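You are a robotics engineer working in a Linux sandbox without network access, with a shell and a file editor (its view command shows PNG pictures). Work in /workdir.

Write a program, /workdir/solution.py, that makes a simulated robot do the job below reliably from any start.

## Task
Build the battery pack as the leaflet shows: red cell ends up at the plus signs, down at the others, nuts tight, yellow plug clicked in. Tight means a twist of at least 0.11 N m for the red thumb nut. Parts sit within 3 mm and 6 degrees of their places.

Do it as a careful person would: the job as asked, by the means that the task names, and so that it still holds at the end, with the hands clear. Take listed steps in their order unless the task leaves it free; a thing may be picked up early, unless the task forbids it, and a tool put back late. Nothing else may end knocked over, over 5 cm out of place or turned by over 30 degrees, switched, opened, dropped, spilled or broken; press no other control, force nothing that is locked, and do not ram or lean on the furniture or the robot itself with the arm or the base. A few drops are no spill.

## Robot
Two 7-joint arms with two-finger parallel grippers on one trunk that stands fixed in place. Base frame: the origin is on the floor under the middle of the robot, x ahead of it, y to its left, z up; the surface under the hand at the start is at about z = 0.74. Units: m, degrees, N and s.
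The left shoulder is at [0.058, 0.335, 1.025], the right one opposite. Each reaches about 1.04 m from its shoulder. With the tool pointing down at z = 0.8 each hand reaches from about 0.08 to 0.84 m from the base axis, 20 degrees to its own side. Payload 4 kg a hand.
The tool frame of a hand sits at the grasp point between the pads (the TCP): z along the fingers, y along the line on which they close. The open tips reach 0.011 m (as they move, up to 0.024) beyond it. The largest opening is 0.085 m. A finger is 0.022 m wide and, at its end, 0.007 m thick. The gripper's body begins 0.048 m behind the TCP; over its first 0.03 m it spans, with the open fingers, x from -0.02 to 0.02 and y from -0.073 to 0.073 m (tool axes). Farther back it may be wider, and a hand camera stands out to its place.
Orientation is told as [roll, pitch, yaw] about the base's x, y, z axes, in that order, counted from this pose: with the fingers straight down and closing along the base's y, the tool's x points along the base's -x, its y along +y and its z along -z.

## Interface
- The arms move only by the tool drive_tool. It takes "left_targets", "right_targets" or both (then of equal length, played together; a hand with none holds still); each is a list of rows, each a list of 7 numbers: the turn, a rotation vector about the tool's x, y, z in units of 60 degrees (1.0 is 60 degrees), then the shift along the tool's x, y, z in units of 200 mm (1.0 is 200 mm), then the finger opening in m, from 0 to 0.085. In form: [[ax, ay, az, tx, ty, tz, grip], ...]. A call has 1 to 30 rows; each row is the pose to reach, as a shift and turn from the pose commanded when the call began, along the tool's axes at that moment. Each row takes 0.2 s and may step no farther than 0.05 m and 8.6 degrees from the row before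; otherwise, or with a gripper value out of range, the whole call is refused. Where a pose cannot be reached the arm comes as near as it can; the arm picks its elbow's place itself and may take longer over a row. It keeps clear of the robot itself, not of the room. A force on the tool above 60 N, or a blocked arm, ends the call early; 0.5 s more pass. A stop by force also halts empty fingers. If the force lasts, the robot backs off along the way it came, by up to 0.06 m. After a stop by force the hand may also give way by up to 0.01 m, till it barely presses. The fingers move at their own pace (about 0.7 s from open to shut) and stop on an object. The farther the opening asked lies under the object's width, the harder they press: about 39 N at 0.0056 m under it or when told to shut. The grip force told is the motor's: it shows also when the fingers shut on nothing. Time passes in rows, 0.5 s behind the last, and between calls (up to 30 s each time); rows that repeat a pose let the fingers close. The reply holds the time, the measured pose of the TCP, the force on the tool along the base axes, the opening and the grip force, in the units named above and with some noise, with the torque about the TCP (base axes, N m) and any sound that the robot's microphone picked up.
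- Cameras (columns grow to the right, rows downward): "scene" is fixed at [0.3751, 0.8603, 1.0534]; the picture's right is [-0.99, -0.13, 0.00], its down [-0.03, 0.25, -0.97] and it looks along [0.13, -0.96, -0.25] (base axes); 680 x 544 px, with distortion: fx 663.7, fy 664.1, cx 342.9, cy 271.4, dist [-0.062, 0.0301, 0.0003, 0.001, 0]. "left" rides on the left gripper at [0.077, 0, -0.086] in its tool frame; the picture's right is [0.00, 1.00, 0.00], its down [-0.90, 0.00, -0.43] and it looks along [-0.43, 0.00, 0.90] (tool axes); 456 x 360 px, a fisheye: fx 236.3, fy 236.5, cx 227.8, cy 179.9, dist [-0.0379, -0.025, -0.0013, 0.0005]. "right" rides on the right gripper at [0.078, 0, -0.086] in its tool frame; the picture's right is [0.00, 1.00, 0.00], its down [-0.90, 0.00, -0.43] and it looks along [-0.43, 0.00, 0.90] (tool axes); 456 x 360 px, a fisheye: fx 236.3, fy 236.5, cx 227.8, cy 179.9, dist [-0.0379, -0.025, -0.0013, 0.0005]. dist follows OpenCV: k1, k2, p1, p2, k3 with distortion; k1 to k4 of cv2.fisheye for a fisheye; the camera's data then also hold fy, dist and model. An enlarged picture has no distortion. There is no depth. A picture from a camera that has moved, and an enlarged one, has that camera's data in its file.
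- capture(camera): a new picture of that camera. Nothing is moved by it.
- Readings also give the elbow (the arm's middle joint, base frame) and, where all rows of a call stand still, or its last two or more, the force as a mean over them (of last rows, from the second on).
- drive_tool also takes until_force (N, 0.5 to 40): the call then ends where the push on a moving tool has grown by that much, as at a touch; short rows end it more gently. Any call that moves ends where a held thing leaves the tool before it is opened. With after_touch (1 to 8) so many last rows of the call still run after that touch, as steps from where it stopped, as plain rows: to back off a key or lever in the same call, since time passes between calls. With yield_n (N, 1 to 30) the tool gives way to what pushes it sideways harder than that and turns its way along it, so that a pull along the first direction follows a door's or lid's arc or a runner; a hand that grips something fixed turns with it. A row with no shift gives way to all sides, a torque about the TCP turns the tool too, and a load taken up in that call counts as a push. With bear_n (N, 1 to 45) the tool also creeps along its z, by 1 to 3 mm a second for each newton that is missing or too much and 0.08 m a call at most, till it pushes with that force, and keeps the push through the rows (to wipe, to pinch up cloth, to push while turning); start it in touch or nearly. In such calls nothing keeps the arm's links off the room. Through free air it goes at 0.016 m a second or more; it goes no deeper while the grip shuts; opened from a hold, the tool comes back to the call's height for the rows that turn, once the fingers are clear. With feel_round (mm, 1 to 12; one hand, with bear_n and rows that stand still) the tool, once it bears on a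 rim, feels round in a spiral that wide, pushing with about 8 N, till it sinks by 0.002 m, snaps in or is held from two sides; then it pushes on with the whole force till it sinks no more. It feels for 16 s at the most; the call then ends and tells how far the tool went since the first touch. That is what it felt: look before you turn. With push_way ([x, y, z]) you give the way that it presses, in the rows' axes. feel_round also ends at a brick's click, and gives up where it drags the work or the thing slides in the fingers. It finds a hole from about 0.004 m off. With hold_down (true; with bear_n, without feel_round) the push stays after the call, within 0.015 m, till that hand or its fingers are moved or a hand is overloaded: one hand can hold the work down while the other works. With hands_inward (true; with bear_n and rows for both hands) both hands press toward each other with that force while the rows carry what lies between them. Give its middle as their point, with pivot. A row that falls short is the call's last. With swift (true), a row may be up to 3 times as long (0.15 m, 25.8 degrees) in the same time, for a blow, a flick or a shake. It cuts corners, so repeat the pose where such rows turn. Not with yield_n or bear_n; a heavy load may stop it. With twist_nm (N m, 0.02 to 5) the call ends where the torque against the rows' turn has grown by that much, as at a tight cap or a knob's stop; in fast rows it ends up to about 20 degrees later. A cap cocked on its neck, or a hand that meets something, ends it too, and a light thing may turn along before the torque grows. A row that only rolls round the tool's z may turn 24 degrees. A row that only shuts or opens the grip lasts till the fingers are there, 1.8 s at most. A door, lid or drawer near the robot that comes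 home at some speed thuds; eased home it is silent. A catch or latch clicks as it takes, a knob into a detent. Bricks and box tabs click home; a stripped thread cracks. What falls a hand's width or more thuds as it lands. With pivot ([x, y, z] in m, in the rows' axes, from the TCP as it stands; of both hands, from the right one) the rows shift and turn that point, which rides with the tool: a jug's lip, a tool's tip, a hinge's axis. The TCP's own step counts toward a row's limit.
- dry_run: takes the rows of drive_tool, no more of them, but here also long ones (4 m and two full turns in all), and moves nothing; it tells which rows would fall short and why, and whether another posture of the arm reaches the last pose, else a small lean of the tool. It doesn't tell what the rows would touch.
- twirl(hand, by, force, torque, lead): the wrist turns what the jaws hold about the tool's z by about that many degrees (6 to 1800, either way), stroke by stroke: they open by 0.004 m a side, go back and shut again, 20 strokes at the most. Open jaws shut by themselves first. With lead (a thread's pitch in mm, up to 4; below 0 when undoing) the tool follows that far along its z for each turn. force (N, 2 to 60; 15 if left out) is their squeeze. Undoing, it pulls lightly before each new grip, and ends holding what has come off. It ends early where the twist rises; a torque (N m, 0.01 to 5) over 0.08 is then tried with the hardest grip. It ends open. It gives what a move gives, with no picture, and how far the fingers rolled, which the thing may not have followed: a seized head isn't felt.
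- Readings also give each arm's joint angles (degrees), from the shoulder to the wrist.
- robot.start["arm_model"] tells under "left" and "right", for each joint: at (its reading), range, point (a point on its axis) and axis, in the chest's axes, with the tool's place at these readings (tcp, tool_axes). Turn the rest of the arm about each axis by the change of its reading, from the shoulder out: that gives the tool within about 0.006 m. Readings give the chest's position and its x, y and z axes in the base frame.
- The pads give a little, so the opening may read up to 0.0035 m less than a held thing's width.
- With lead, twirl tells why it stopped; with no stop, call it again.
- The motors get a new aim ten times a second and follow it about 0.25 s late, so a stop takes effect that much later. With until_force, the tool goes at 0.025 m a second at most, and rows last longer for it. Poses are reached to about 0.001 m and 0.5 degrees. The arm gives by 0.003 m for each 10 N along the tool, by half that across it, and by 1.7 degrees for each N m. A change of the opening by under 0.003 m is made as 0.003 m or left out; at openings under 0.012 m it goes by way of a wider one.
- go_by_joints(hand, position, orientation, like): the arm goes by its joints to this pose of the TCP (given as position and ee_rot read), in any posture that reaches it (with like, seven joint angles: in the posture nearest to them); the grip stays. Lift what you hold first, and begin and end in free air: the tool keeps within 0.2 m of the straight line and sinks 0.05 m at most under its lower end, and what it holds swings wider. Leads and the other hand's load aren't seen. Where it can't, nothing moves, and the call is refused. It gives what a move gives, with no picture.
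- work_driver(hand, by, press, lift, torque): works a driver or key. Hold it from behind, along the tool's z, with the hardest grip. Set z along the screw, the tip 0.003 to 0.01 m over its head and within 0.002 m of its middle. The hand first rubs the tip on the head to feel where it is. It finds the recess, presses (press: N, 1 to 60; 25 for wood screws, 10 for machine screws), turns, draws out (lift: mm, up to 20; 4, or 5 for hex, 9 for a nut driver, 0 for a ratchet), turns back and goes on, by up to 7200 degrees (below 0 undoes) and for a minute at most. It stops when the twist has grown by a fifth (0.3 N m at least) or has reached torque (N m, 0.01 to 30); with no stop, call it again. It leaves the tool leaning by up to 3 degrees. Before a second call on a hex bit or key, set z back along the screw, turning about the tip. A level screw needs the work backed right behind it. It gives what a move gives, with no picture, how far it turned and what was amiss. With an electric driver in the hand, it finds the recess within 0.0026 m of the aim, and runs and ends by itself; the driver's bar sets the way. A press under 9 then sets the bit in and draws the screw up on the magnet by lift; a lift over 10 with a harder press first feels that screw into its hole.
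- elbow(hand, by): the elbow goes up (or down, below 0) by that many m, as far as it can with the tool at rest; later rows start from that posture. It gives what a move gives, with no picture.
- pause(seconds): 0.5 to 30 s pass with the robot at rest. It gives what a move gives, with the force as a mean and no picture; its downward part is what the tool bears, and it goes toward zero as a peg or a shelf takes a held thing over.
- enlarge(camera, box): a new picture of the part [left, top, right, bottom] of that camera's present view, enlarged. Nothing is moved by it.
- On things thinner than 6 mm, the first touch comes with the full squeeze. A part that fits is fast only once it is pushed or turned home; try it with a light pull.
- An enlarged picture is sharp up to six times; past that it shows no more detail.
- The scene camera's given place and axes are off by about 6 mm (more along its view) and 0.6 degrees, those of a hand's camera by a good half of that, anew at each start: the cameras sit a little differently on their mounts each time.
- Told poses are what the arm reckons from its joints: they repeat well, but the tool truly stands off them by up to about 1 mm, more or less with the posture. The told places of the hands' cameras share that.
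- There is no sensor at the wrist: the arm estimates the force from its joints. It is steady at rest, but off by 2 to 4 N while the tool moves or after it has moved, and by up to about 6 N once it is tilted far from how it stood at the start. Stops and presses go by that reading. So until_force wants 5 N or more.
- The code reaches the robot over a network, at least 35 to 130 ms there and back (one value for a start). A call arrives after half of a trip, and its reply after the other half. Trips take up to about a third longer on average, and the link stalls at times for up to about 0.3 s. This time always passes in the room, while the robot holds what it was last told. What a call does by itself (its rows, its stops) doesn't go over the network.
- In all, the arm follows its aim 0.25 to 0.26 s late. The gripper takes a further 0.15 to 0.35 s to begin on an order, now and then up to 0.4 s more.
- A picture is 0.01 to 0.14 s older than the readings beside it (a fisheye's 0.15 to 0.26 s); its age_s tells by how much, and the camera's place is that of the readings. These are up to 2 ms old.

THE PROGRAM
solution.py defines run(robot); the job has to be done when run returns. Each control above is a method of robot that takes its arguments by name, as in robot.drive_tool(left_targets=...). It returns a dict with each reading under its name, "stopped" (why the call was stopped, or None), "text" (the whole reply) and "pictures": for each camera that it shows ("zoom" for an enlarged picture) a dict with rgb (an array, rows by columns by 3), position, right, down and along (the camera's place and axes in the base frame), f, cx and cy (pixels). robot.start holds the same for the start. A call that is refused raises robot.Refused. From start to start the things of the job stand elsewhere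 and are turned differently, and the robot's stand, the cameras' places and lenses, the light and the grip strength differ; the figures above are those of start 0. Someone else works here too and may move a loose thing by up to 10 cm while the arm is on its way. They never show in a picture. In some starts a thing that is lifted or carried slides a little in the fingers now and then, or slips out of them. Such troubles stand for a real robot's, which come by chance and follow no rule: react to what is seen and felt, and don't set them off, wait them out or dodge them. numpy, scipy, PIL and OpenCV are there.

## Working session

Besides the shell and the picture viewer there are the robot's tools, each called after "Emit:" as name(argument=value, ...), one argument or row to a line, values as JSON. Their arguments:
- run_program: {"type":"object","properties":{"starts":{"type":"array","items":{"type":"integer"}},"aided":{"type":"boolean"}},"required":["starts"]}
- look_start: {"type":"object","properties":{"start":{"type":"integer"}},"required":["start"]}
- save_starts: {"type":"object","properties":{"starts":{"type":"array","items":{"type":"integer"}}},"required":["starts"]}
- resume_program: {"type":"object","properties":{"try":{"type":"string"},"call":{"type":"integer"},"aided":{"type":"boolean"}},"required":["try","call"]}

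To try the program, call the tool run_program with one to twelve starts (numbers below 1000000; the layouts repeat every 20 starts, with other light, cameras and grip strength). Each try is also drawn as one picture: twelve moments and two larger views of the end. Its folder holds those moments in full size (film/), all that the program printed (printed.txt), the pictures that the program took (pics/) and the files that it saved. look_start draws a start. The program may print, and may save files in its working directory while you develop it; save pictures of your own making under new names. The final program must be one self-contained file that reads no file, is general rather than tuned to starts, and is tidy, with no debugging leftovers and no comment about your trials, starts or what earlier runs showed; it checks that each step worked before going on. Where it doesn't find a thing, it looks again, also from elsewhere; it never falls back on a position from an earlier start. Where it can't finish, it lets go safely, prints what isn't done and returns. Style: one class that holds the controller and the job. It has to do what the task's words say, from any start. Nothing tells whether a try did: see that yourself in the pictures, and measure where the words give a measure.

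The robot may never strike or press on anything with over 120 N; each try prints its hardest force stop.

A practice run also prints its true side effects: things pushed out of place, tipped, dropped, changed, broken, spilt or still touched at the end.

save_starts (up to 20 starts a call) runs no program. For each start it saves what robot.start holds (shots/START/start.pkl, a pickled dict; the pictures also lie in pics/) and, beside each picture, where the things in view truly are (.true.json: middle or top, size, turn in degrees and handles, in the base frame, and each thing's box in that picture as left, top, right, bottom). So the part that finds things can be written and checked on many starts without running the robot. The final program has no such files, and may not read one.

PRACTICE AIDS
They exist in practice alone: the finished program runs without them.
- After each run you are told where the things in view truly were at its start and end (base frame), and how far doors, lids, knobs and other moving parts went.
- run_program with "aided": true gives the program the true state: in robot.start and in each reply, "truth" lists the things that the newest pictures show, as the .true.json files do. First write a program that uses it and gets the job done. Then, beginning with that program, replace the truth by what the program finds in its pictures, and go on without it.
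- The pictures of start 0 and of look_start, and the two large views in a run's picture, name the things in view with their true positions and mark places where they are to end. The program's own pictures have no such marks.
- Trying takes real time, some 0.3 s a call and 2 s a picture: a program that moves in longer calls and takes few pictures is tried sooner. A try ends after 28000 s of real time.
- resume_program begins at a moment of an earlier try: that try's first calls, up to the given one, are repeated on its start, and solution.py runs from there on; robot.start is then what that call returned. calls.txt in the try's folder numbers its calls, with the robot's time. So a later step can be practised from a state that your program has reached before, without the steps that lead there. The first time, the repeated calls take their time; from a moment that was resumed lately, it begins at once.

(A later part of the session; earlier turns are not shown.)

View /workdir/runs/018_start509/film.png

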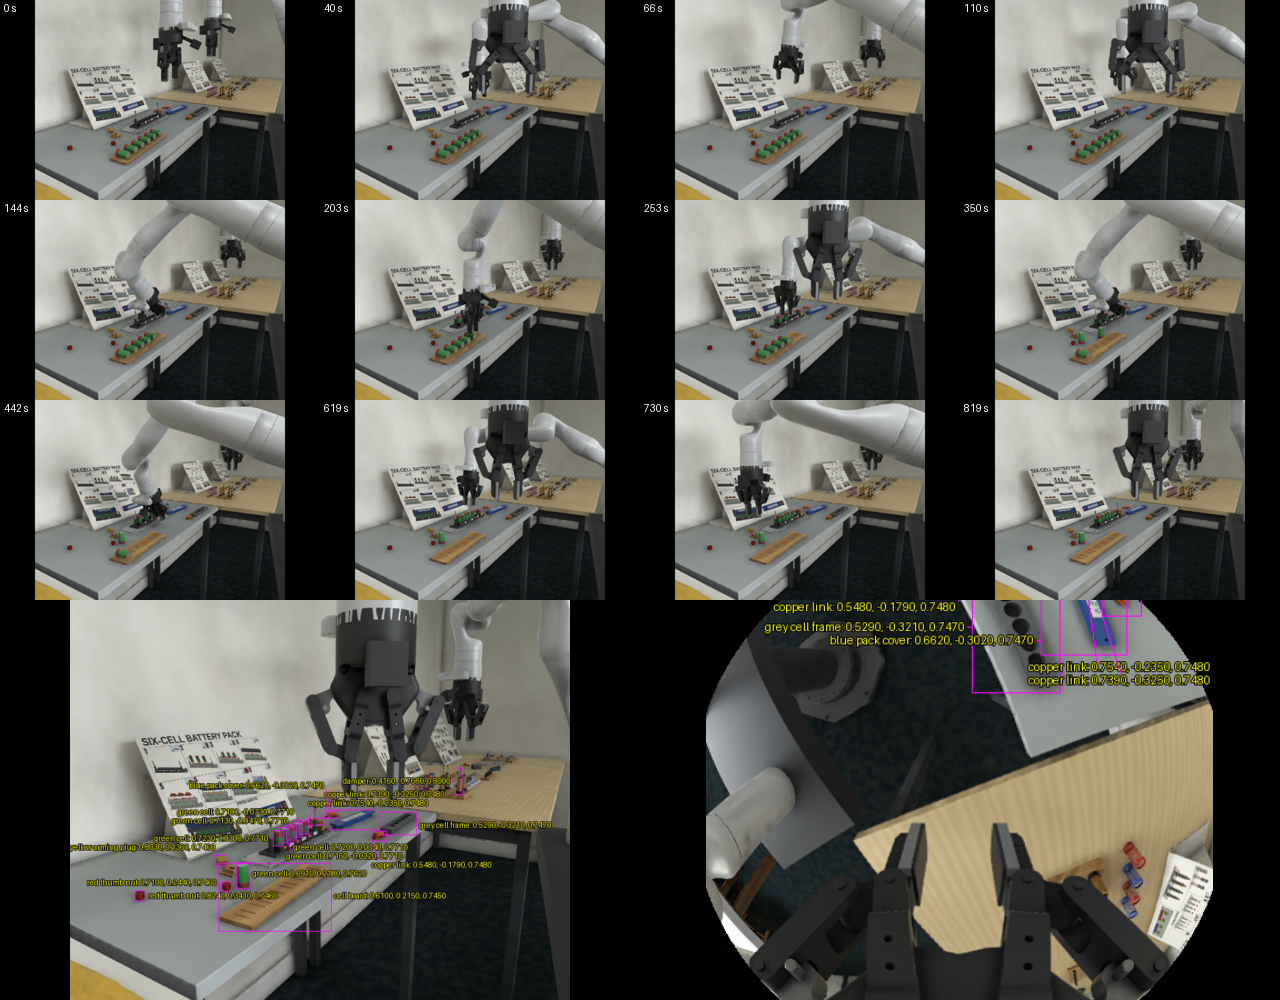

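```bash
cd /workdir && sed -n '136,166p;213,247p;378,412p' runs/018_start509/log.txt | cut -c1-250
```

```text
PICK cell [608.31 194.10 760.12 | 0.0 0.0 -4.1] left cost 25.2 [-17.26 0.00 19.67 | 0.0 -8.0 0.0]
139 t277 travel<pick<fetch<fetch_upright l 23 [591.2 195.5 829.5] [0.0, -7.9, -4.0] F [-0.6, -1.1, 1.0] T [0.12, -0.11, 0.03] o33.2 J(-10 49 -45 90 46 52 134) 
   fit pick cell [140] x1 q 0.89 [607.44 194.12 760.57 | -2.2 0.1 -3.8] d [-0.87 -0.04 0.45 | -2.2 -0.0 0.3]
141 t279 close_on<pick<fetch<fetch_upright l 6 [590.  195.2 799.6] [0.0, -7.9, -4.0] F [0.7, 0.1, 2.3] T [0.07, 0.13, -0.09] o33.2 J(-10 51 -42 92 48 48 132) 
142 t280 settle<close_on<pick<fetch<fetch_u l 2 [590.1 195.3 800. ] [0.0, -7.9, -4.0] F [0.8, 0.1, 2.2] T [0.07, 0.14, -0.09] o33.2 J(-10 51 -42 92 48 48 132) 
   settled 0.26 mm 0.20 deg
143 t282 close_on<pick<fetch<fetch_upright l 5 [590.3 195.  779.8] [0.0, -7.9, -4.0] F [-1.2, -0.4, 1.4] T [0.16, -0.18, 0.06] o33.2 J(-9 53 -41 92 50 46 130) 
144 t283 set_fingers<take_hold<close_on<pic l 1 [590.3 195.3 779.8] [0.0, -7.9, -4.0] F [-1.2, -0.3, 1.5] T [0.17, -0.18, 0.06] o22.8 J(-9 53 -41 92 50 46 130) 
145 t284 lift<pick<fetch<fetch_upright l 4 [589.9 195.3 804.7] [0.0, -7.9, -4.0] F [-0.6, -0.8, -1.1] T [0.17, -0.15, -0.06] o22.8 J(-10 51 -43 92 48 48 132) 
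146 t286 travel<fetch_upright l 30 [660.6 184.  810. ] [-1.1, -7.4, -0.5] F [-0.6, -0.3, 1.1] T [0.06, -0.13, -0.03] o0.0 J(-7 58 -43 74 45 57 138) ['stopped in row 6 (left hand): the held thing left the tool; the commanded pose is now the measured o
147 t287 travel<fetch_upright r 0 [ 380.5 -429.9 1000.5] [0.1, -0.2, -119.8] F [-0.4, -0.5, -0.1] T [-0.22, 0.05, -0.08] o33.2 J(27 8 50 109 -7 66 86) 
PRINT Trouble: the cell slipped out of the left hand.
148 t292 travel<search<fetch<fetch_upright l 24 [ 676.3   62.  1019.6] [-7.3, 3.0, 89.9] F [0.1, -0.1, 1.7] T [0.04, 0.12, 0.05] o0.0 J(16 51 -26 36 21 88 59) 
   spot cell 149 ['[666.63 179.26 757.62 | 0.0 0.0 -32.3]']
150 t296 travel<examine<search<fetch<fetch_ l 16 [666.7 223.3 880.7] [0.1, 0.0, 90.0] F [0.7, 0.6, 0.1] T [-0.12, 0.15, 0.1] o0.0 J(-1 52 -26 60 21 72 68) 
   spot cell 151 ['[608.80 236.41 757.63 | 0.0 0.0 -1.7]', '[611.50 278.33 757.64 | 0.0 0.0 -0.1]']
152 t299 travel<examine<search<fetch<fetch_ l 12 [608.6 280.4 880.6] [0.1, 0.0, 90.0] F [-0.7, -0.3, 1.3] T [0.13, -0.16, 0.0] o0.0 J(-9 44 -26 77 20 63 70) 
   spot cell 153 ['[652.33 191.53 757.62 | 0.0 -0.0 147.5]', '[610.74 235.90 757.63 | 0.0 0.0 -3.0]', '[613.90 277.78 757.64 | 0.0 0.0 -2.9]', '[616.81 319.06 757.64 | 0.0 0.0 0.9]']
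   fit examine cell [154] x1 q 0.94 [611.13 235.92 760.23 | 2.4 -2.9 -4.1] d [0.38 0.04 2.60 | 2.4 -2.9 -1.0]
PICK cell [611.13 235.92 760.23 | 0.0 0.0 -4.1] left cost 33.8 [-17.26 0.00 19.67 | 0.0 -8.0 0.0]
155 t305 travel<pick<fetch<fetch_upright l 23 [594.  237.  829.9] [-0.2, -8.1, -4.1] F [0.0, -0.4, 0.4] T [0.08, 0.02, 0.0] o32.8 J(-16 49 -46 92 47 51 138) 
   fit pick cell [156] x1 q 0.95 [609.94 236.21 761.03 | -1.8 0.1 -3.8] d [-1.20 0.20 0.79 | -1.8 -0.0 0.3]
157 t306 close_on<pick<fetch<fetch_upright l 6 [592.9 237.6 799.8] [-0.2, -8.1, -4.1] F [0.1, -0.2, 1.6] T [-0.05, 0.05, 0.07] o32.8 J(-15 51 -44 94 49 47 135) 
158 t307 settle<close_on<pick<fetch<fetch_u l 2 [592.6 237.4 801. ] [-0.2, -8.1, -3.6] F [-0.3, 0.2, 1.3] T [-0.03, 0.03, 0.04] o32.8 J(-15 51 -44 94 49 47 135) 
   settled 0.33 mm 0.30 deg
159 t309 close_on<pick<fetch<fetch_upright l 6 [592.6 236.9 780.6] [0.2, -7.8, -3.7] F [0.7, -0.6, 0.6] T [0.03, 0.05, 0.08] o32.8 J(-14 53 -42 94 51 45 133) 
160 t311 set_fingers<take_hold<close_on<pic l 1 [592.6 236.9 780.7] [0.2, -7.8, -3.7] F [0.6, -0.8, 0.9] T [0.05, 0.04, 0.08] o22.8 J(-14 53 -42 94 51 45 134) 
161 t312 lift<pick<fetch<fetch_upright l 4 [592.3 236.7 806.2] [0.2, -7.8, -3.7] F [-0.2, 0.2, -1.3] T [-0.09, 0.03, -0.05] o22.8 J(-15 51 -44 93 48 48 135) 
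162 t314 travel<fetch_upright l 30 [665.4 214.  812.3] [-4.5, -6.1, 12.1] F [0.3, 0.1, -0.1] T [-0.04, -0.02, -0.08] o0.0 J(-11 57 -43 74 42 56 131) ['stopped in row 8 (left hand): the held thing left the tool; the commanded pose is now the measured 
163 t315 travel<fetch_upright r 0 [ 380.5 -429.9 1000.6] [0.1, -0.2, -119.8] F [-1.3, -0.1, -0.9] T [-0.02, -0.15, -0.08] o33.2 J(26 8 50 109 -7 66 86) 
PRINT Trouble: the cell slipped out of the left hand.
=== STEP cell [-39.00 0.00 31.80 | -127.3 -0.0 127.3] after call 200 t 386 cpu 9
201 t388 travel<locate r 7 [714.8 -24.8 901.7] [7.9, 3.6, -89.9] F [-1.2, -0.8, 0.4] T [-0.08, -0.16, 0.03] o33.2 J(36 62 42 37 -38 80 78) 
203 t392 travel<locate r 16 [ 703.  -202.   906.4] [-0.1, 0.3, -90.0] F [0.2, -0.6, 0.3] T [-0.16, 0.15, -0.25] o33.2 J(24 58 42 45 -35 86 94) 
   fit locate feat [202, 204] x1 q 0.97 [714.78 -35.05 740.59 | 0.0 0.0 -96.9] d [0.16 0.09 0.00 | -0.0 -0.0 0.1]
205 t396 travel<park<search<fetch<fetch_upr r 15 [ 379.4 -430.   999.7] [0.0, 0.1, -119.8] F [1.4, 0.7, -0.5] T [-0.26, 0.4, -0.06] o33.2 J(38 11 66 110 -11 66 92) 
206 t400 travel<search<fetch<fetch_upright l 16 [ 676.3   62.3 1019.5] [-7.5, 3.3, 89.9] F [-0.6, -1.0, 0.8] T [0.15, -0.1, 0.03] o33.2 J(15 51 -30 37 24 88 58) 
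   spot cell 207 ['[654.52 138.06 757.61 | 0.0 0.0 -3.3]', '[687.54 202.30 757.62 | -0.0 0.0 -137.2]']
208 t404 travel<examine<search<fetch<fetch_ l 15 [654.  182.  880.5] [0.1, -0.1, 90.0] F [-0.2, -1.0, -0.2] T [0.16, -0.02, -0.02] o33.2 J(1 52 -29 60 24 72 62) 
   spot cell 209 ['[687.67 209.68 757.62 | 0.0 0.0 -115.5]']
210 t407 travel<examine<search<fetch<fetch_ l 14 [687.2 254.1 881.1] [0.1, -0.1, 90.0] F [0.7, -0.5, 0.9] T [0.07, 0.08, -0.05] o33.2 J(-4 55 -29 54 25 76 70) 
   spot cell 211 ['[654.63 144.85 757.61 | 0.0 0.0 -37.2]', '[614.25 315.58 757.64 | 0.0 0.0 -8.1]']
   fit examine cell [212] x14 q 0.23 [628.29 135.15 694.26 | 4.6 -1.5 149.2] d [-15.11 -23.65 -63.35 | -5.5 -0.0 -173.5]
214 t411 travel<examine<search<fetch<fetch_ l 16 [654.5 120.2 881. ] [0.1, -0.1, 90.0] F [0.4, -0.5, 1.5] T [0.07, 0.07, 0.05] o33.2 J(8 55 -29 55 24 75 58) 
   fit fit_fallen cell [213] x30 q 0.26 [636.25 128.44 689.53 | 0.8 1.8 -33.0] d [-4.71 -24.19 -68.09 | 0.2 1.9 4.2]
   fit fit_fallen cell [213, 215] x1 q 0.06 [655.07 134.26 757.16 | -9.4 -25.9 -26.1] d [10.35 15.48 67.94 | -2.1 -29.1 6.3]
   fit fit_fallen cell [213, 215] x1 q 0.03 [651.08 141.67 767.72 | 7.7 13.9 -54.6] d [5.24 19.17 78.03 | 3.3 15.0 -21.8]
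   fit fit_fallen cell [213, 215] x1 q 0.00 [636.25 128.44 689.86 | -0.8 -1.8 -33.0] d [0.00 0.00 0.00 | 0.0 0.0 0.0]
   fit fit_fallen cell [213] x1 q 0.87 [644.56 142.03 760.99 | 20.4 95.3 -36.5] d [-8.37 -8.33 -1.32 | -1.4 5.0 -12.2]
   fit fit_fallen cell [213, 215] x1 q 0.69 [649.13 144.60 762.67 | 26.4 86.5 -26.9] d [-2.83 4.28 2.01 | -1.6 -6.0 11.9]
   fit fit_fallen cell [213, 215] x1 q 0.69 [649.16 144.59 762.67 | 27.4 86.2 -27.9] d [-1.82 3.72 1.80 | -0.4 -0.8 0.0]
   fit fit_fallen cell [213, 215] x1 q 0.70 [649.19 144.61 762.67 | 26.3 86.4 -26.7] d [-0.96 3.00 1.49 | -1.9 4.5 -11.8]
   fit fit_fallen cell [213] x30 q 0.24 [667.57 161.21 849.38 | 106.4 -35.5 105.6] d [86.77 20.86 -5.41 | -179.8 -0.2 0.6]
   fit fit_fallen cell [213, 215] x1 q 0.18 [659.26 152.48 853.54 | 109.2 -0.9 80.4] d [4.13 11.97 -1.41 | 3.8 -5.2 -34.0]
   fit fit_fallen cell [213, 215] x1 q 0.17 [659.15 152.74 853.36 | 103.6 -6.8 78.2] d [3.97 11.82 -1.59 | -3.6 -4.0 -33.9]
   fit fit_fallen cell [213, 215] x1 q 0.18 [659.17 152.70 853.53 | 106.8 -3.9 79.2] d [4.18 11.82 -1.48 | 0.4 -5.5 -34.0]
   fit fit_fallen cell [213] x13 q 0.82 [645.39 139.81 760.25 | 21.8 87.5 -45.9] d [-6.17 -9.60 2.46 | -0.9 47.4 -16.7]
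   fit fit_fallen cell [213, 215] x1 q 0.69 [649.19 144.61 762.65 | 33.4 84.6 -33.7] d [-3.91 5.26 -0.36 | -0.2 2.2 15.0]
   fit fit_fallen cell [213, 215] x1 q 0.50 [649.69 142.38 763.42 | 37.1 77.5 -46.3] d [-3.08 3.75 -0.22 | 3.5 37.8 -2.7]
   fit fit_fallen cell [213, 215] x1 q 0.14 [652.48 134.73 772.83 | 10.6 -0.0 -57.0] d [3.30 1.96 8.17 | -2.2 -1.5 -11.2]
   fit fit_fallen cell [213] x30 q 0.27 [644.63 148.76 784.46 | 79.9 -21.2 106.1] d [8.18 -2.92 23.99 | 136.0 13.6 95.8]
   fit fit_fallen cell [213, 215] x1 q 0.14 [648.27 145.89 782.87 | 67.4 -10.8 109.3] d [-2.97 -1.08 3.74 | 0.2 12.6 -5.2]
   fit fit_fallen cell [213, 215] x1 q 0.15 [647.47 151.11 798.45 | 69.5 -39.0 95.7] d [8.70 -4.37 12.69 | -9.8 -28.1 -11.9]
   fit fit_fallen cell [213, 215] x1 q 0.14 [646.57 155.21 794.39 | 44.6 -38.9 93.5] d [3.36 -9.39 11.18 | -9.1 -33.5 -31.6]
216 t419 travel<free_spot<relay<fetch<fetch l 23 [641.2 -12.3 984.9] [-2.8, -4.7, 0.4] F [-1.3, 0.4, 0.6] T [-0.11, -0.27, -0.02] o33.2 J(18 58 -48 36 41 91 135) 
PICK cell [649.19 144.61 762.67 | 26.3 86.4 -26.7] left cost 37.0 [-13.83 -5.83 -9.91 | 143.6 -11.9 -46.3]
=== STEP cell [65.00 0.00 31.80 | -127.3 -0.0 127.3] after call 325 t 619 cpu 15
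326 t622 travel<locate r 8 [714.6 -24.7 900.8] [7.6, 3.6, -89.8] F [1.1, -0.4, -1.0] T [-0.1, 0.32, -0.25] o33.2 J(39 65 56 37 -51 84 81) 
328 t626 travel<locate r 16 [ 703.3 -201.8  907.4] [-0.1, -0.1, -89.9] F [0.1, 0.2, -1.8] T [-0.28, 0.09, -0.21] o33.2 J(27 61 54 45 -44 89 97) 
   fit locate feat [327, 329] x1 q 0.88 [714.80 -35.25 740.59 | 0.0 0.0 -97.0] d [0.12 0.05 0.00 | -0.0 0.0 -0.0]
330 t629 travel<park<search<fetch<fetch_upr r 15 [ 379.9 -429.  1001. ] [-0.1, -0.2, -119.9] F [0.0, 0.4, 0.8] T [-0.25, 0.11, -0.16] o33.2 J(49 21 88 110 -22 71 106) 
331 t633 travel<search<fetch<fetch_upright l 16 [ 675.9   61.1 1019.6] [-7.3, 3.2, 90.1] F [-0.3, 0.2, -0.1] T [-0.04, -0.04, 0.0] o33.2 J(8 63 -86 36 73 101 45) 
   spot cell 332 ['[696.26 205.83 757.63 | 0.0 0.0 0.8]']
333 t637 travel<examine<search<fetch<fetch_ l 17 [696.  249.8 881.1] [-0.1, 0.1, 89.9] F [-1.4, -0.6, 1.5] T [0.18, -0.16, 0.01] o33.2 J(-14 74 -86 51 75 97 53) 
   spot cell 334 []
335 t640 travel<search<fetch<fetch_upright l 8 [ 704.8  277.4 1023.2] [-3.1, 0.0, 89.8] F [0.4, -0.9, 2.6] T [0.14, -0.11, -0.07] o33.2 J(-10 64 -88 34 74 108 65) 
   spot cell 336 []
337 t644 travel<search<fetch<fetch_upright l 16 [ 753.   420.1 1018.7] [-11.5, -1.4, 90.3] F [0.1, -0.2, 1.0] T [0.01, 0.06, 0.06] o33.2 J(-22 64 -87 33 77 98 78) 
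   spot cell 338 []
339 t647 travel<park<search<fetch<fetch_upr l 14 [380.1 430.3 999.8] [0.1, 0.1, 120.0] F [0.6, -0.2, 1.5] T [-0.03, -0.06, -0.08] o33.2 J(-72 50 -106 107 48 91 19) 
340 t651 travel<search<fetch<fetch_upright r 16 [ 676.6 -102.3 1023.3] [4.7, 1.7, -90.0] F [0.7, -1.6, -0.2] T [0.01, 0.13, -0.21] o33.2 J(36 54 59 37 -47 98 86) 
   spot cell 341 []
342 t655 travel<search<fetch<fetch_upright r 16 [ 696.1 -325.9 1024.8] [0.9, -0.2, -90.1] F [-0.1, 0.0, -0.1] T [-0.29, 0.06, -0.19] o33.2 J(15 54 58 36 -45 102 106) 
   spot cell 343 []
344 t658 travel<search<fetch<fetch_upright r 15 [ 697.2 -484.  1023.8] [4.8, -1.3, -89.9] F [-0.2, -0.4, -0.5] T [-0.15, 0.19, -0.13] o33.2 J(2 54 58 37 -45 97 120) 
   spot cell 345 []
PRINT Trouble: no cell was found that can be picked up.
346 t662 travel<park<search<fetch<fetch_upr r 12 [ 380.  -429.5 1000.4] [-0.1, 0.2, -120.2] F [-0.1, -0.5, 0.0] T [-0.13, 0.14, -0.18] o33.2 J(49 24 91 110 -25 72 110) 
347 t666 travel<search<fetch<fetch_upright l 16 [ 674.9   61.6 1020.1] [-7.3, 3.4, 89.7] F [-0.9, 0.0, 0.5] T [0.02, -0.08, 0.02] o33.2 J(8 61 -76 36 64 98 46) 
   spot cell 348 []
349 t670 travel<search<fetch<fetch_upright l 16 [ 705.1  277.8 1023.5] [-3.1, 0.3, 90.0] F [0.3, 0.2, 1.0] T [-0.11, -0.03, -0.02] o33.2 J(-10 62 -80 34 67 105 66) 
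   spot cell 350 []
351 t674 travel<search<fetch<fetch_upright l 16 [ 752.8  419.9 1018.7] [-11.3, -1.3, 90.0] F [0.4, -0.5, 1.0] T [0.0, 0.14, 0.0] o33.2 J(-22 64 -84 33 74 98 78) 
   spot cell 352 []
353 t677 travel<park<search<fetch<fetch_upr l 14 [ 379.6  430.1 1000.2] [-0.1, 0.1, 120.1] F [0.8, -1.2, 0.1] T [0.16, 0.1, -0.05] o33.2 J(-74 47 -103 107 46 88 22) 
354 t681 travel<search<fetch<fetch_upright r 16 [ 676.4 -102.3 1022.8] [4.6, 1.7, -90.0] F [-0.7, 0.7, -0.4] T [-0.2, 0.05, -0.05] o33.2 J(36 55 62 37 -50 99 87) 
   spot cell 355 []
356 t685 travel<search<fetch<fetch_upright r 16 [ 696.6 -326.1 1024.8] [1.1, 0.1, -89.9] F [0.2, 0.2, -1.2] T [-0.24, 0.16, -0.22] o33.2 J(16 54 60 36 -47 103 106) 
   spot cell 357 []
358 t689 travel<search<fetch<fetch_upright r 15 [ 697.1 -483.8 1024. ] [4.9, -1.0, -90.0] F [-1.7, -0.3, -0.3] T [-0.15, 0.05, -0.14] o33.2 J(2 54 60 38 -47 98 120) 
   spot cell 359 []
```

```bash
cd /workdir && sed -n 1,330p dev/p1_geo.py
```

```text
"""Builds the six-cell battery pack that the leaflet shows.

Both hand cameras are calibrated on the holder's contacts. Parts are found by colour in a plan
view of the bench, measured by fitting their outlines to enlarged pictures, and measured again in
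the hand just before they are set. Cells and plug lie flat: the left hand picks them up and passes
them to the right hand, which takes them by the end that is to be on top.

Poses are 4 x 4 matrices in metres. Shapes are given in millimetres. A part's x runs along it, its
y is the way it is gripped and its z points up while it lies on the bench. The holder's x runs
towards the socket and its y towards the leaflet, with the origin on the bench under the middle of
the row of pockets.
"""
from contextlib import suppress
from functools import lru_cache
from itertools import chain, product
from types import SimpleNamespace

import cv2
import numpy as np
from scipy.optimize import least_squares
from scipy.spatial.transform import Rotation

MM = 0.001
X, Y, Z = np.eye(3)


def turn(degrees):
    return Rotation.from_rotvec(np.array(degrees, float), degrees=True).as_matrix()


def rotation_of(axes):
    return Rotation.from_matrix(axes).as_rotvec(degrees=True)


def pose(position=(0, 0, 0), axes=None):
    result = np.eye(4)
    result[:3, 3] = position
    if axes is not None:
        result[:3, :3] = axes
    return result


def placed(x=0, y=0, z=0, yaw=0):
    return pose(MM * np.array([x, y, z]), turn(yaw * Z))


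def raised(frame, millimetres):
    return placed(z=millimetres) @ frame


def inverse(frame):
    return pose(-frame[:3, :3].T @ frame[:3, 3], frame[:3, :3].T)


def apply(frame, points):
    return np.asarray(points, float) @ frame[:3, :3].T + frame[:3, 3]


def heading(frame):
    return np.degrees(np.arctan2(frame[1, 0], frame[0, 0]))


def gap(first, second):
    """Distance in millimetres and angle in degrees between two poses."""
    change = inverse(first) @ second
    return np.linalg.norm(change[:3, 3]) / MM, np.linalg.norm(rotation_of(change[:3, :3]))


def between(first, second, share):
    change = inverse(first) @ second
    return first @ pose(share * change[:3, 3], turn(share * rotation_of(change[:3, :3])))


def ring(x, z, radius, count=72):
    angle = np.linspace(0, 2 * np.pi, count, endpoint=False)
    return MM * np.c_[x + radius * np.cos(angle), radius * np.sin(angle), np.full(count, z)]


def hoops(*sections):
    """Circles round the x axis, each given as (x, radius)."""
    return np.vstack([ring(0, x, radius)[:, ::-1] for x, radius in sections])


def slab(start, end, half_width, heights, corner):
    """Rectangles with rounded corners, one at each height."""
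    centres = product((start + corner, end - corner), (corner - half_width, half_width - corner), heights)
    return np.vstack([ring(x, z, corner, 24) + y * MM * Y for x, y, z in centres])


def rounded(points, radius):
    """Small balls round the points."""
    directions = np.array([way for way in product((-2, -1, 0, 1, 2), repeat=3) if 2 in np.abs(way)])
    return (points[:, None] + radius * MM * directions / np.linalg.norm(directions, axis=1)[:, None]).reshape(-1, 3)


def block(xs, ys, zs, spacing=1000):
    """A grid of points that fills a box."""
    ticks = [np.linspace(a, b, 1 + int(np.ceil(abs(b - a) / spacing))) for a, b in (xs, ys, zs)]
    return MM * np.array(list(product(*ticks)))


# The robot.
SIDES = {"left": 1, "right": -1}
OTHER = {"left": "right", "right": "left"}
DOWN = np.diag([-1.0, 1.0, -1.0])
SHOULDER = np.array([0.058, 0.335, 1.025])
UPPER_ARM, FOREARM, WRIST = 0.421, 0.314, 0.309
EASY_REACH, FULL_REACH, LEAST_REACH = 0.705, 0.73, 0.27
WIDEST, PLAY = 85, 10
PARKING, PARKED_TWIST, PARKED_JOINTS = np.array([0.38, 0.43, 1.0]), 120, [-35, 12, -25, 108, 5, 66, 68]
# Millimetres by which the arm gives for each newton that it pushes down.
GIVE = 0.5
FINGER_ROW, IMAGE_RADIUS = 222, 212

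# The holder and the leaflet.
BENCH_HEIGHT = 0.74
POCKETS = 26 * (np.arange(6) - 2.5)
CONTACT_HEIGHT, RIM_HEIGHT = 10, 22
STUDS, STUD_TOP, THREAD_PITCH = (-92, 92), 82.5, 0.8
FRAME_SEAT, LINK_SEAT, COVER_SEAT, THREAD_START, NUT_SEAT = 44, 53, 58, 76.8, 72
SOCKET, SOCKET_TOP = 116, 22
# Parts are carried along a lane in front of the holder, at the lowest of these levels that is free.
LANE, LEVELS = -80, (38, 65, 95, 128)
LOOSE_THINGS = block((-360, 360), (-160, -30), (28, 28), 10)
HOLDER_SCORE = 1.0
HOLDER_POINTS = np.vstack([block((-146, 162), (-38, 38), (6, 6), 5), block((-104, 128), (-21, 21), (12, 12), 5),
                           block((-80, 123), (-16, 16), (RIM_HEIGHT, RIM_HEIGHT), 5)]
                          + [block((x - 2.5, x + 2.5), (-2.5, 2.5), (20, STUD_TOP), 6) for x in STUDS])
# The leaflet's usual distance from the holder, the middles of its drawings, and the space to keep out of.
LEAFLET_DISTANCE = 135
LEAFLET_DRAWINGS = np.array([(-104, 31, 61), (95, 22, 44)])
LEAFLET_POINTS = np.vstack([block((-222, 222), (-12, -12), (0, 275), 12)]
                           + [block((x, x), (0, 240), (0, 275), 14) for x in (-222, 222)])
LEAFLET_POINTS[:, 1] += 0.505 * LEAFLET_POINTS[:, 2]
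# A part that leans less than this many degrees counts as the right way up.
SLIGHT_TILT = 22
TIGHTENING_TORQUE = 0.18
ATTEMPTS = 6
# The places round a seat's middle at which a part is tried, and how far it may lag behind a dip that went in.
DIPS = [0.35 * np.sqrt(number) * np.array([np.cos(2.4 * number), np.sin(2.4 * number)]) for number in range(12)]
LAG = 1.4

# Hue and its tolerance in degrees.
HUES = {"red": (2, 11), "orange": (20, 7), "copper": (24, 14), "wood": (31, 5), "yellow": (43, 7),
        "green": (125, 45), "blue": (222, 30)}
BENCH_BRIGHTNESS = 110
# The shares of an outline that have to fit at least, that are usual, and that leave no doubt.
FAIR_FIT, GOOD_FIT, SURE_FIT = 0.5, 0.68, 0.8
# Shifts and turns from a guess at which a fit is begun.
NUDGES = ((0, 0, 0), (0, 0, 4), (0, 0, -4), (0, 4, 0), (0, -4, 0), (5, 0, 0), (-5, 0, 0))

# A shape is a list of convex pieces: (points, what its edge looks like, the way it faces if it is flat).
STUD_SHAPE = [(np.vstack([ring(x, 70.5, 2.5), ring(x, 81, 2.5), ring(x, STUD_TOP, 1.4)]), "bright", None)
              for x in STUDS]
SOCKET_SHAPE = [(slab(SOCKET - 6.85, SOCKET + 6.85, 10.85, (10, SOCKET_TOP), 0.1), "yellow", None)]


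def part_kind(**facts):
    """What is known of a kind of part.

    side is the hand that looks for it first. colour, area (square mm), seen_at (height) and middle
    (along x) tell how it shows in a plan view, and doubts which turns that leaves open. lies_at is
    the height of its origin, give or take rise. lane is where it is carried.

    stroke is how far it is lowered after it comes level with the pack, dip what is left of that when
    it is past the rim of its seat, pushes the forces tried where it sticks, and thread how far it is
    then screwed down. shows is what can still be seen of its shape once it is in its seat.

    rolls are the turns about x that leave it the same, and stances the other ways in which it can
    come to rest. face is a patch that looks plain only while it is the right way up. pinches give
    the middle, closing line and width of the places by which it can be taken however it lies.
    """
    return SimpleNamespace(**{"middle": 0, "doubts": (0,), "lies_at": 0, "rise": 1, "long": False, "pushes": (15, 22),
                              "lane": LANE, "thread": 0, "shows": facts["shape"], "rolls": (0,), "face": None, **facts})


CELL_ENDS = [(hoops((21.7, 4.95)), "bare", X), (hoops((-21.1, 9.45)), "bare", -X)]
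LINK_TOP = [(slab(-23.55, 23.55, 10.55, (6, 7), 10.5), "copper", None),
            (slab(-14, 14, 5.7, (7, 14.9), 0.8), "copper", None)]
PLUG_TOP = [(rounded(block((1.6, 18.4), (-8.4, 8.4), (-4.4, 4.4)), 1.6), "yellow", None),
            (rounded(ring(20.65, 0, 4.85, 24), 1.55), "red", None)]
NUT_HOLE = (ring(0, 13, 2.7), "dark", Z)
STUD_HOLES = [(ring(x, 14, 2.9), "any", Z) for x in STUDS]
BAR = {"side": "right", "seen_at": 12, "lane": -105, "long": True, "extent": ((-101, 101), (-18, 18), (0, 14)),
       "pinches": [((x, 0, 9), Y, 36) for x in (0, -30, 30, -60, 60)]}
PARTS = {
    "cell": part_kind(
        side="left", colour="green", area=(330, 1400), seen_at=19, middle=-5, doubts=(0, 180), lies_at=17, rise=4,
        stroke=12, dip=8, extent=((-22, 22), (-11.5, 11.5), (-11.5, 11.5)), shows=CELL_ENDS,
        shape=[(hoops((-21, 10.55), (-20.35, 11.2), (11, 11.2)), "green", None),
               (hoops((11, 11.2), (20.35, 11.2), (21, 10.55)), "red", None)] + CELL_ENDS,
        rolls=range(0, 360, 15), stances=(90 * Y, -90 * Y, 40 * Y, -40 * Y),
        pinches=[((0, 0, 0), turn(roll * X) @ Y, 22.8) for roll in range(0, 180, 30)] + [((0, 0, 0), X, 43)]),
    "frame": part_kind(
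        **BAR, stroke=STUD_TOP - FRAME_SEAT, dip=22.4, stances=(30 * X,),
        shape=STUD_HOLES + [(ring(x, 14, 12), "any", Z) for x in POCKETS] + [(slab(-101, 101, 18, [14], 4), "any", Z)]),
    "link": part_kind(
        side="right", colour="orange", area=(400, 1600), seen_at=8, stroke=6, dip=1.2,
        extent=((-23.5, 23.5), (-10.5, 10.5), (0, 15)), shows=LINK_TOP,
        shape=LINK_TOP + [(np.vstack([ring(x, 0, 8.5), ring(x, 1.7, 10.5), ring(x, 7, 10.5)]), "copper", None)
                          for x in (-13, 13)],
        stances=(118 * X, 90 * X), face=block((-12, 12), (-3.5, 3.5), (15, 15), 0.7),
        pinches=[((0, 0, 5), X, 47), ((0, 0, 5), Y, 21)]),
    "cover": part_kind(
        **BAR, colour="blue", area=(3500, 13000), stroke=STUD_TOP - COVER_SEAT, dip=8.4, stances=(30 * X, 180 * X),
        shape=[(slab(-101, 101, 18, (11, 14), 4), "blue", None), (slab(-55, 55, 10, [14], 0.1), "bare", Z)]
        + STUD_HOLES),
    "nut": part_kind(
        side="left", colour="red", area=(100, 520), seen_at=8, stroke=STUD_TOP - THREAD_START, dip=1, pushes=(10, 12),
        thread=THREAD_START - NUT_SEAT, extent=((-8, 8), (-8, 8), (0, 13)),
        shows=[NUT_HOLE, (ring(0, 13, 8.06), "any", Z)],
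        shape=[(np.vstack([ring(0, 3, 8), ring(0, 13, 8)]), "red", None), NUT_HOLE,
               (np.vstack([ring(0, 0, 5.2), ring(0, 3, 5.2)]), "red", None)],
        stances=(90 * X,), face=np.vstack([ring(0, 13, radius) for radius in (3.8, 4.4, 5, 5.6, 6.2)]),
        pinches=[((0, 0, 8), turn(yaw * Z) @ Y, 16) for yaw in range(0, 180, 30)] + [((0, 0, 6.5), Z, 13)]),
    "plug": part_kind(
        side="left", colour="yellow", area=(280, 1200), seen_at=6, middle=5, doubts=range(0, 360, 45), lies_at=6,
        rise=2, stroke=12, dip=6.8, pushes=(25, 35, 45, 45), extent=((-12, 27), (-10, 10), (-6, 6)), shows=PLUG_TOP,
        shape=PLUG_TOP + [(np.vstack([block((-11.2, 0), (-8, 8), (-4, 4)),
                                      block((-12, -12), (-7.2, 7.2), (-3.2, 3.2))]), "yellow", None)],
        rolls=(0, 180), stances=(90 * X, -90 * Y),
        pinches=[((10, 0, 0), Y, 20), ((10, 0, 0), Z, 12), ((7.5, 0, 0), X, 39)]),
}
CLUTTER_HEIGHTS = {"green": 24, "red": 13, "orange": 14, "blue": 14, "yellow": 12, "wood": 10}


def grip_from_above(width, height, floor, slides=(0,), yaws=(0, 180), leans=(0, 8, 16, 24, 32)):
    """The part's width, the heights of the pads' middle and of the lowest fingertip, and the choice
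    of places along the part, of turns about the upright and of leans about the closing line."""
    return SimpleNamespace(width=width, height=height, floor=floor, slides=slides, yaws=yaws,
                           leans=sorted({side * lean for lean in leans for side in (-1, 1)}))


# The first grip of each part serves for assembly, the others only for moving it to a better spot.
BAR_GRIPS = [grip_from_above(36, 9, 4, (0, -25, 25)), grip_from_above(36, 11, 7, (0, -25, 25, -50, 50, -75, 75))]
GRIPS = {
    "cell": [grip_from_above(22.8, 0, -5.5, (-14.5,), (0,), (0, 8, 16))],
    "frame": BAR_GRIPS,
    "link": [grip_from_above(11.5, 11, 7.5, (0, -5, 5)), grip_from_above(28, 11, 7.5, yaws=(90, 270))],
    "cover": BAR_GRIPS,
    "nut": [grip_from_above(16, 8, 3.5, yaws=range(0, 360, 30), leans=(0,)),
            grip_from_above(16, 8, 2, yaws=range(0, 360, 30), leans=(8, 16, 24)),
            grip_from_above(16, 10, 7, yaws=range(0, 360, 30), leans=(0,))],
    "plug": [grip_from_above(16, 0, -4, (-13,), (0,), (0, 8, 16)), grip_from_above(20, 3, 1, (10, 16, 22))],
}
# How the right hand takes the parts that the left hand passes to it, as if they stood upright.
UPRIGHT = pose(axes=turn(-90 * Y))
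TAKING_GRIPS = {"cell": grip_from_above(22.8, 12, 3.5, yaws=(0,), leans=(0, 5, 10, 15, 20, 25)),
                "plug": grip_from_above(20, 13, 5, (0, -2), (0,), (0, 5, 10, 15))}
REVERSED = placed(yaw=180)

# Where each hand looks for loose parts, in the holder's frame.
SURVEY_SPOTS = {"left": ((-290, -30), (-60, -10), (-450, 40)), "right": ((270, 20), (40, -10), (430, 60))}
# Where a part may be put down: in front of the holder and beside it.
FREE_SPOTS = [(x, y) for x, y in product(range(-330, 331, 30), range(25, -136, -20)) if y < -60 or abs(x) > 200]
# Twist, place along and across the holder, camera height and lean of the views that calibrate a camera.
CALIBRATION_VIEWS = ((90, 0, 0, 300, 0), (90, -45, 0, 195, 0), (90, 45, 0, 195, 0), (90, 0, 0, 205, 20),
                     (180, 40, 0, 205, 0), (180, -40, 0, 205, 0), (180, 0, 0, 205, 20),
                     (270, 0, -35, 205, 0), (270, 0, 35, 205, 0))

# The plan view of the bench: its millimetres per pixel and its points in the holder's frame.
PLAN_STEP = 1.5
PLAN = MM * np.stack(np.meshgrid(np.arange(-620, 620, PLAN_STEP), np.arange(-300, 360, PLAN_STEP), 0), -1)[:, :, 0]


def fingertip(opening):
    """How many millimetres the fingertips reach beyond the TCP."""
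    return 24 - 13 * (max(opening - 15, 0) / 70) ** 2.1


def hand_boxes(opening):
    """Boxes in the tool's frame that hold the fingers, the gripper, the wrist and, last, the camera."""
    half, tip = opening / 2, fingertip(opening)
    sided = [(11, half, half + 8, tip - 13, tip), (12, half, half + 16, tip - 40, tip - 13),
             (20, 5, half + 33, -78, tip - 40)]
    boxes = [((-x, x), span, (top, bottom)) for x, a, b, top, bottom in sided for span in ((-b, -a), (a, b))]
    return boxes + [((-20, 20), (-45, 45), (-78, -48)), ((-44, 44), (-44, 44), (-310, -78)),
                    ((55, 100), (-20, 20), (-110, -66))]


@lru_cache
def hand_corners(opening):
    return np.vstack([block(*box) for box in hand_boxes(opening)])


def distances(points, frame, extent):
    """Distances in millimetres from points to a box; negative inside it."""
    low, high = np.array(extent).T
    local = apply(inverse(frame), points) / MM
    beyond = np.maximum(low - local, local - high)
    return np.linalg.norm(np.maximum(beyond, 0), axis=1) + np.minimum(beyond.max(1), 0)


def clearance(points, tool, opening):
    """Millimetres between the hand and the nearest of the points, as far as they are close."""
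    near = points[distances(points, tool, ((-44, 100), (-90, 90), (-310, 24))) < 10]
    return min(distances(near, tool, box).min(initial=10) for box in hand_boxes(opening))


def beside(points, kind, part):
    """Level distances in millimetres from points to the ground that a part covers."""
    level = pose(part[:3, 3], turn(heading(part) * Z))
    corners = apply(inverse(level) @ part, block(*PARTS[kind].extent)) / MM
    return distances(points, level, np.c_[corners.min(0) - 999 * Z, corners.max(0) + 999 * Z])


def lowest(kind, part):
    spec = PARTS[kind]
    solid = block(*spec.extent) if spec.long else np.vstack([piece[0] for piece in spec.shape])
    return apply(part, solid)[:, 2].min()


def tilt(kind, part):
    """By how many degrees a part is off the right way up."""
    rolls = np.radians(PARTS[kind].rolls)
    return np.degrees(np.arccos(np.clip(np.max(part[2, 2] * np.cos(rolls) - part[2, 1] * np.sin(rolls)), -1, 1)))


def levelled(kind, part):
    """A part's pose with its best side up, and without the slight tilts that fingers straighten out."""
    if tilt(kind, part) > SLIGHT_TILT:
        return max((part @ pose(axes=turn(roll * X)) for roll in PARTS[kind].rolls), key=lambda part: part[2, 2])
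    pitch = np.degrees(np.arcsin(-part[2, 0]))
    return pose(part[:3, 3], turn(heading(part) * Z) @ turn(pitch * (abs(pitch) > 7) * Y))


def tool_axes(twist, lean=0):
    """Tool axes from a lean about the closing line, which lifts the camera, and then a turn about the upright."""
    return turn(twist * Z) @ turn(lean * Y) @ DOWN
```

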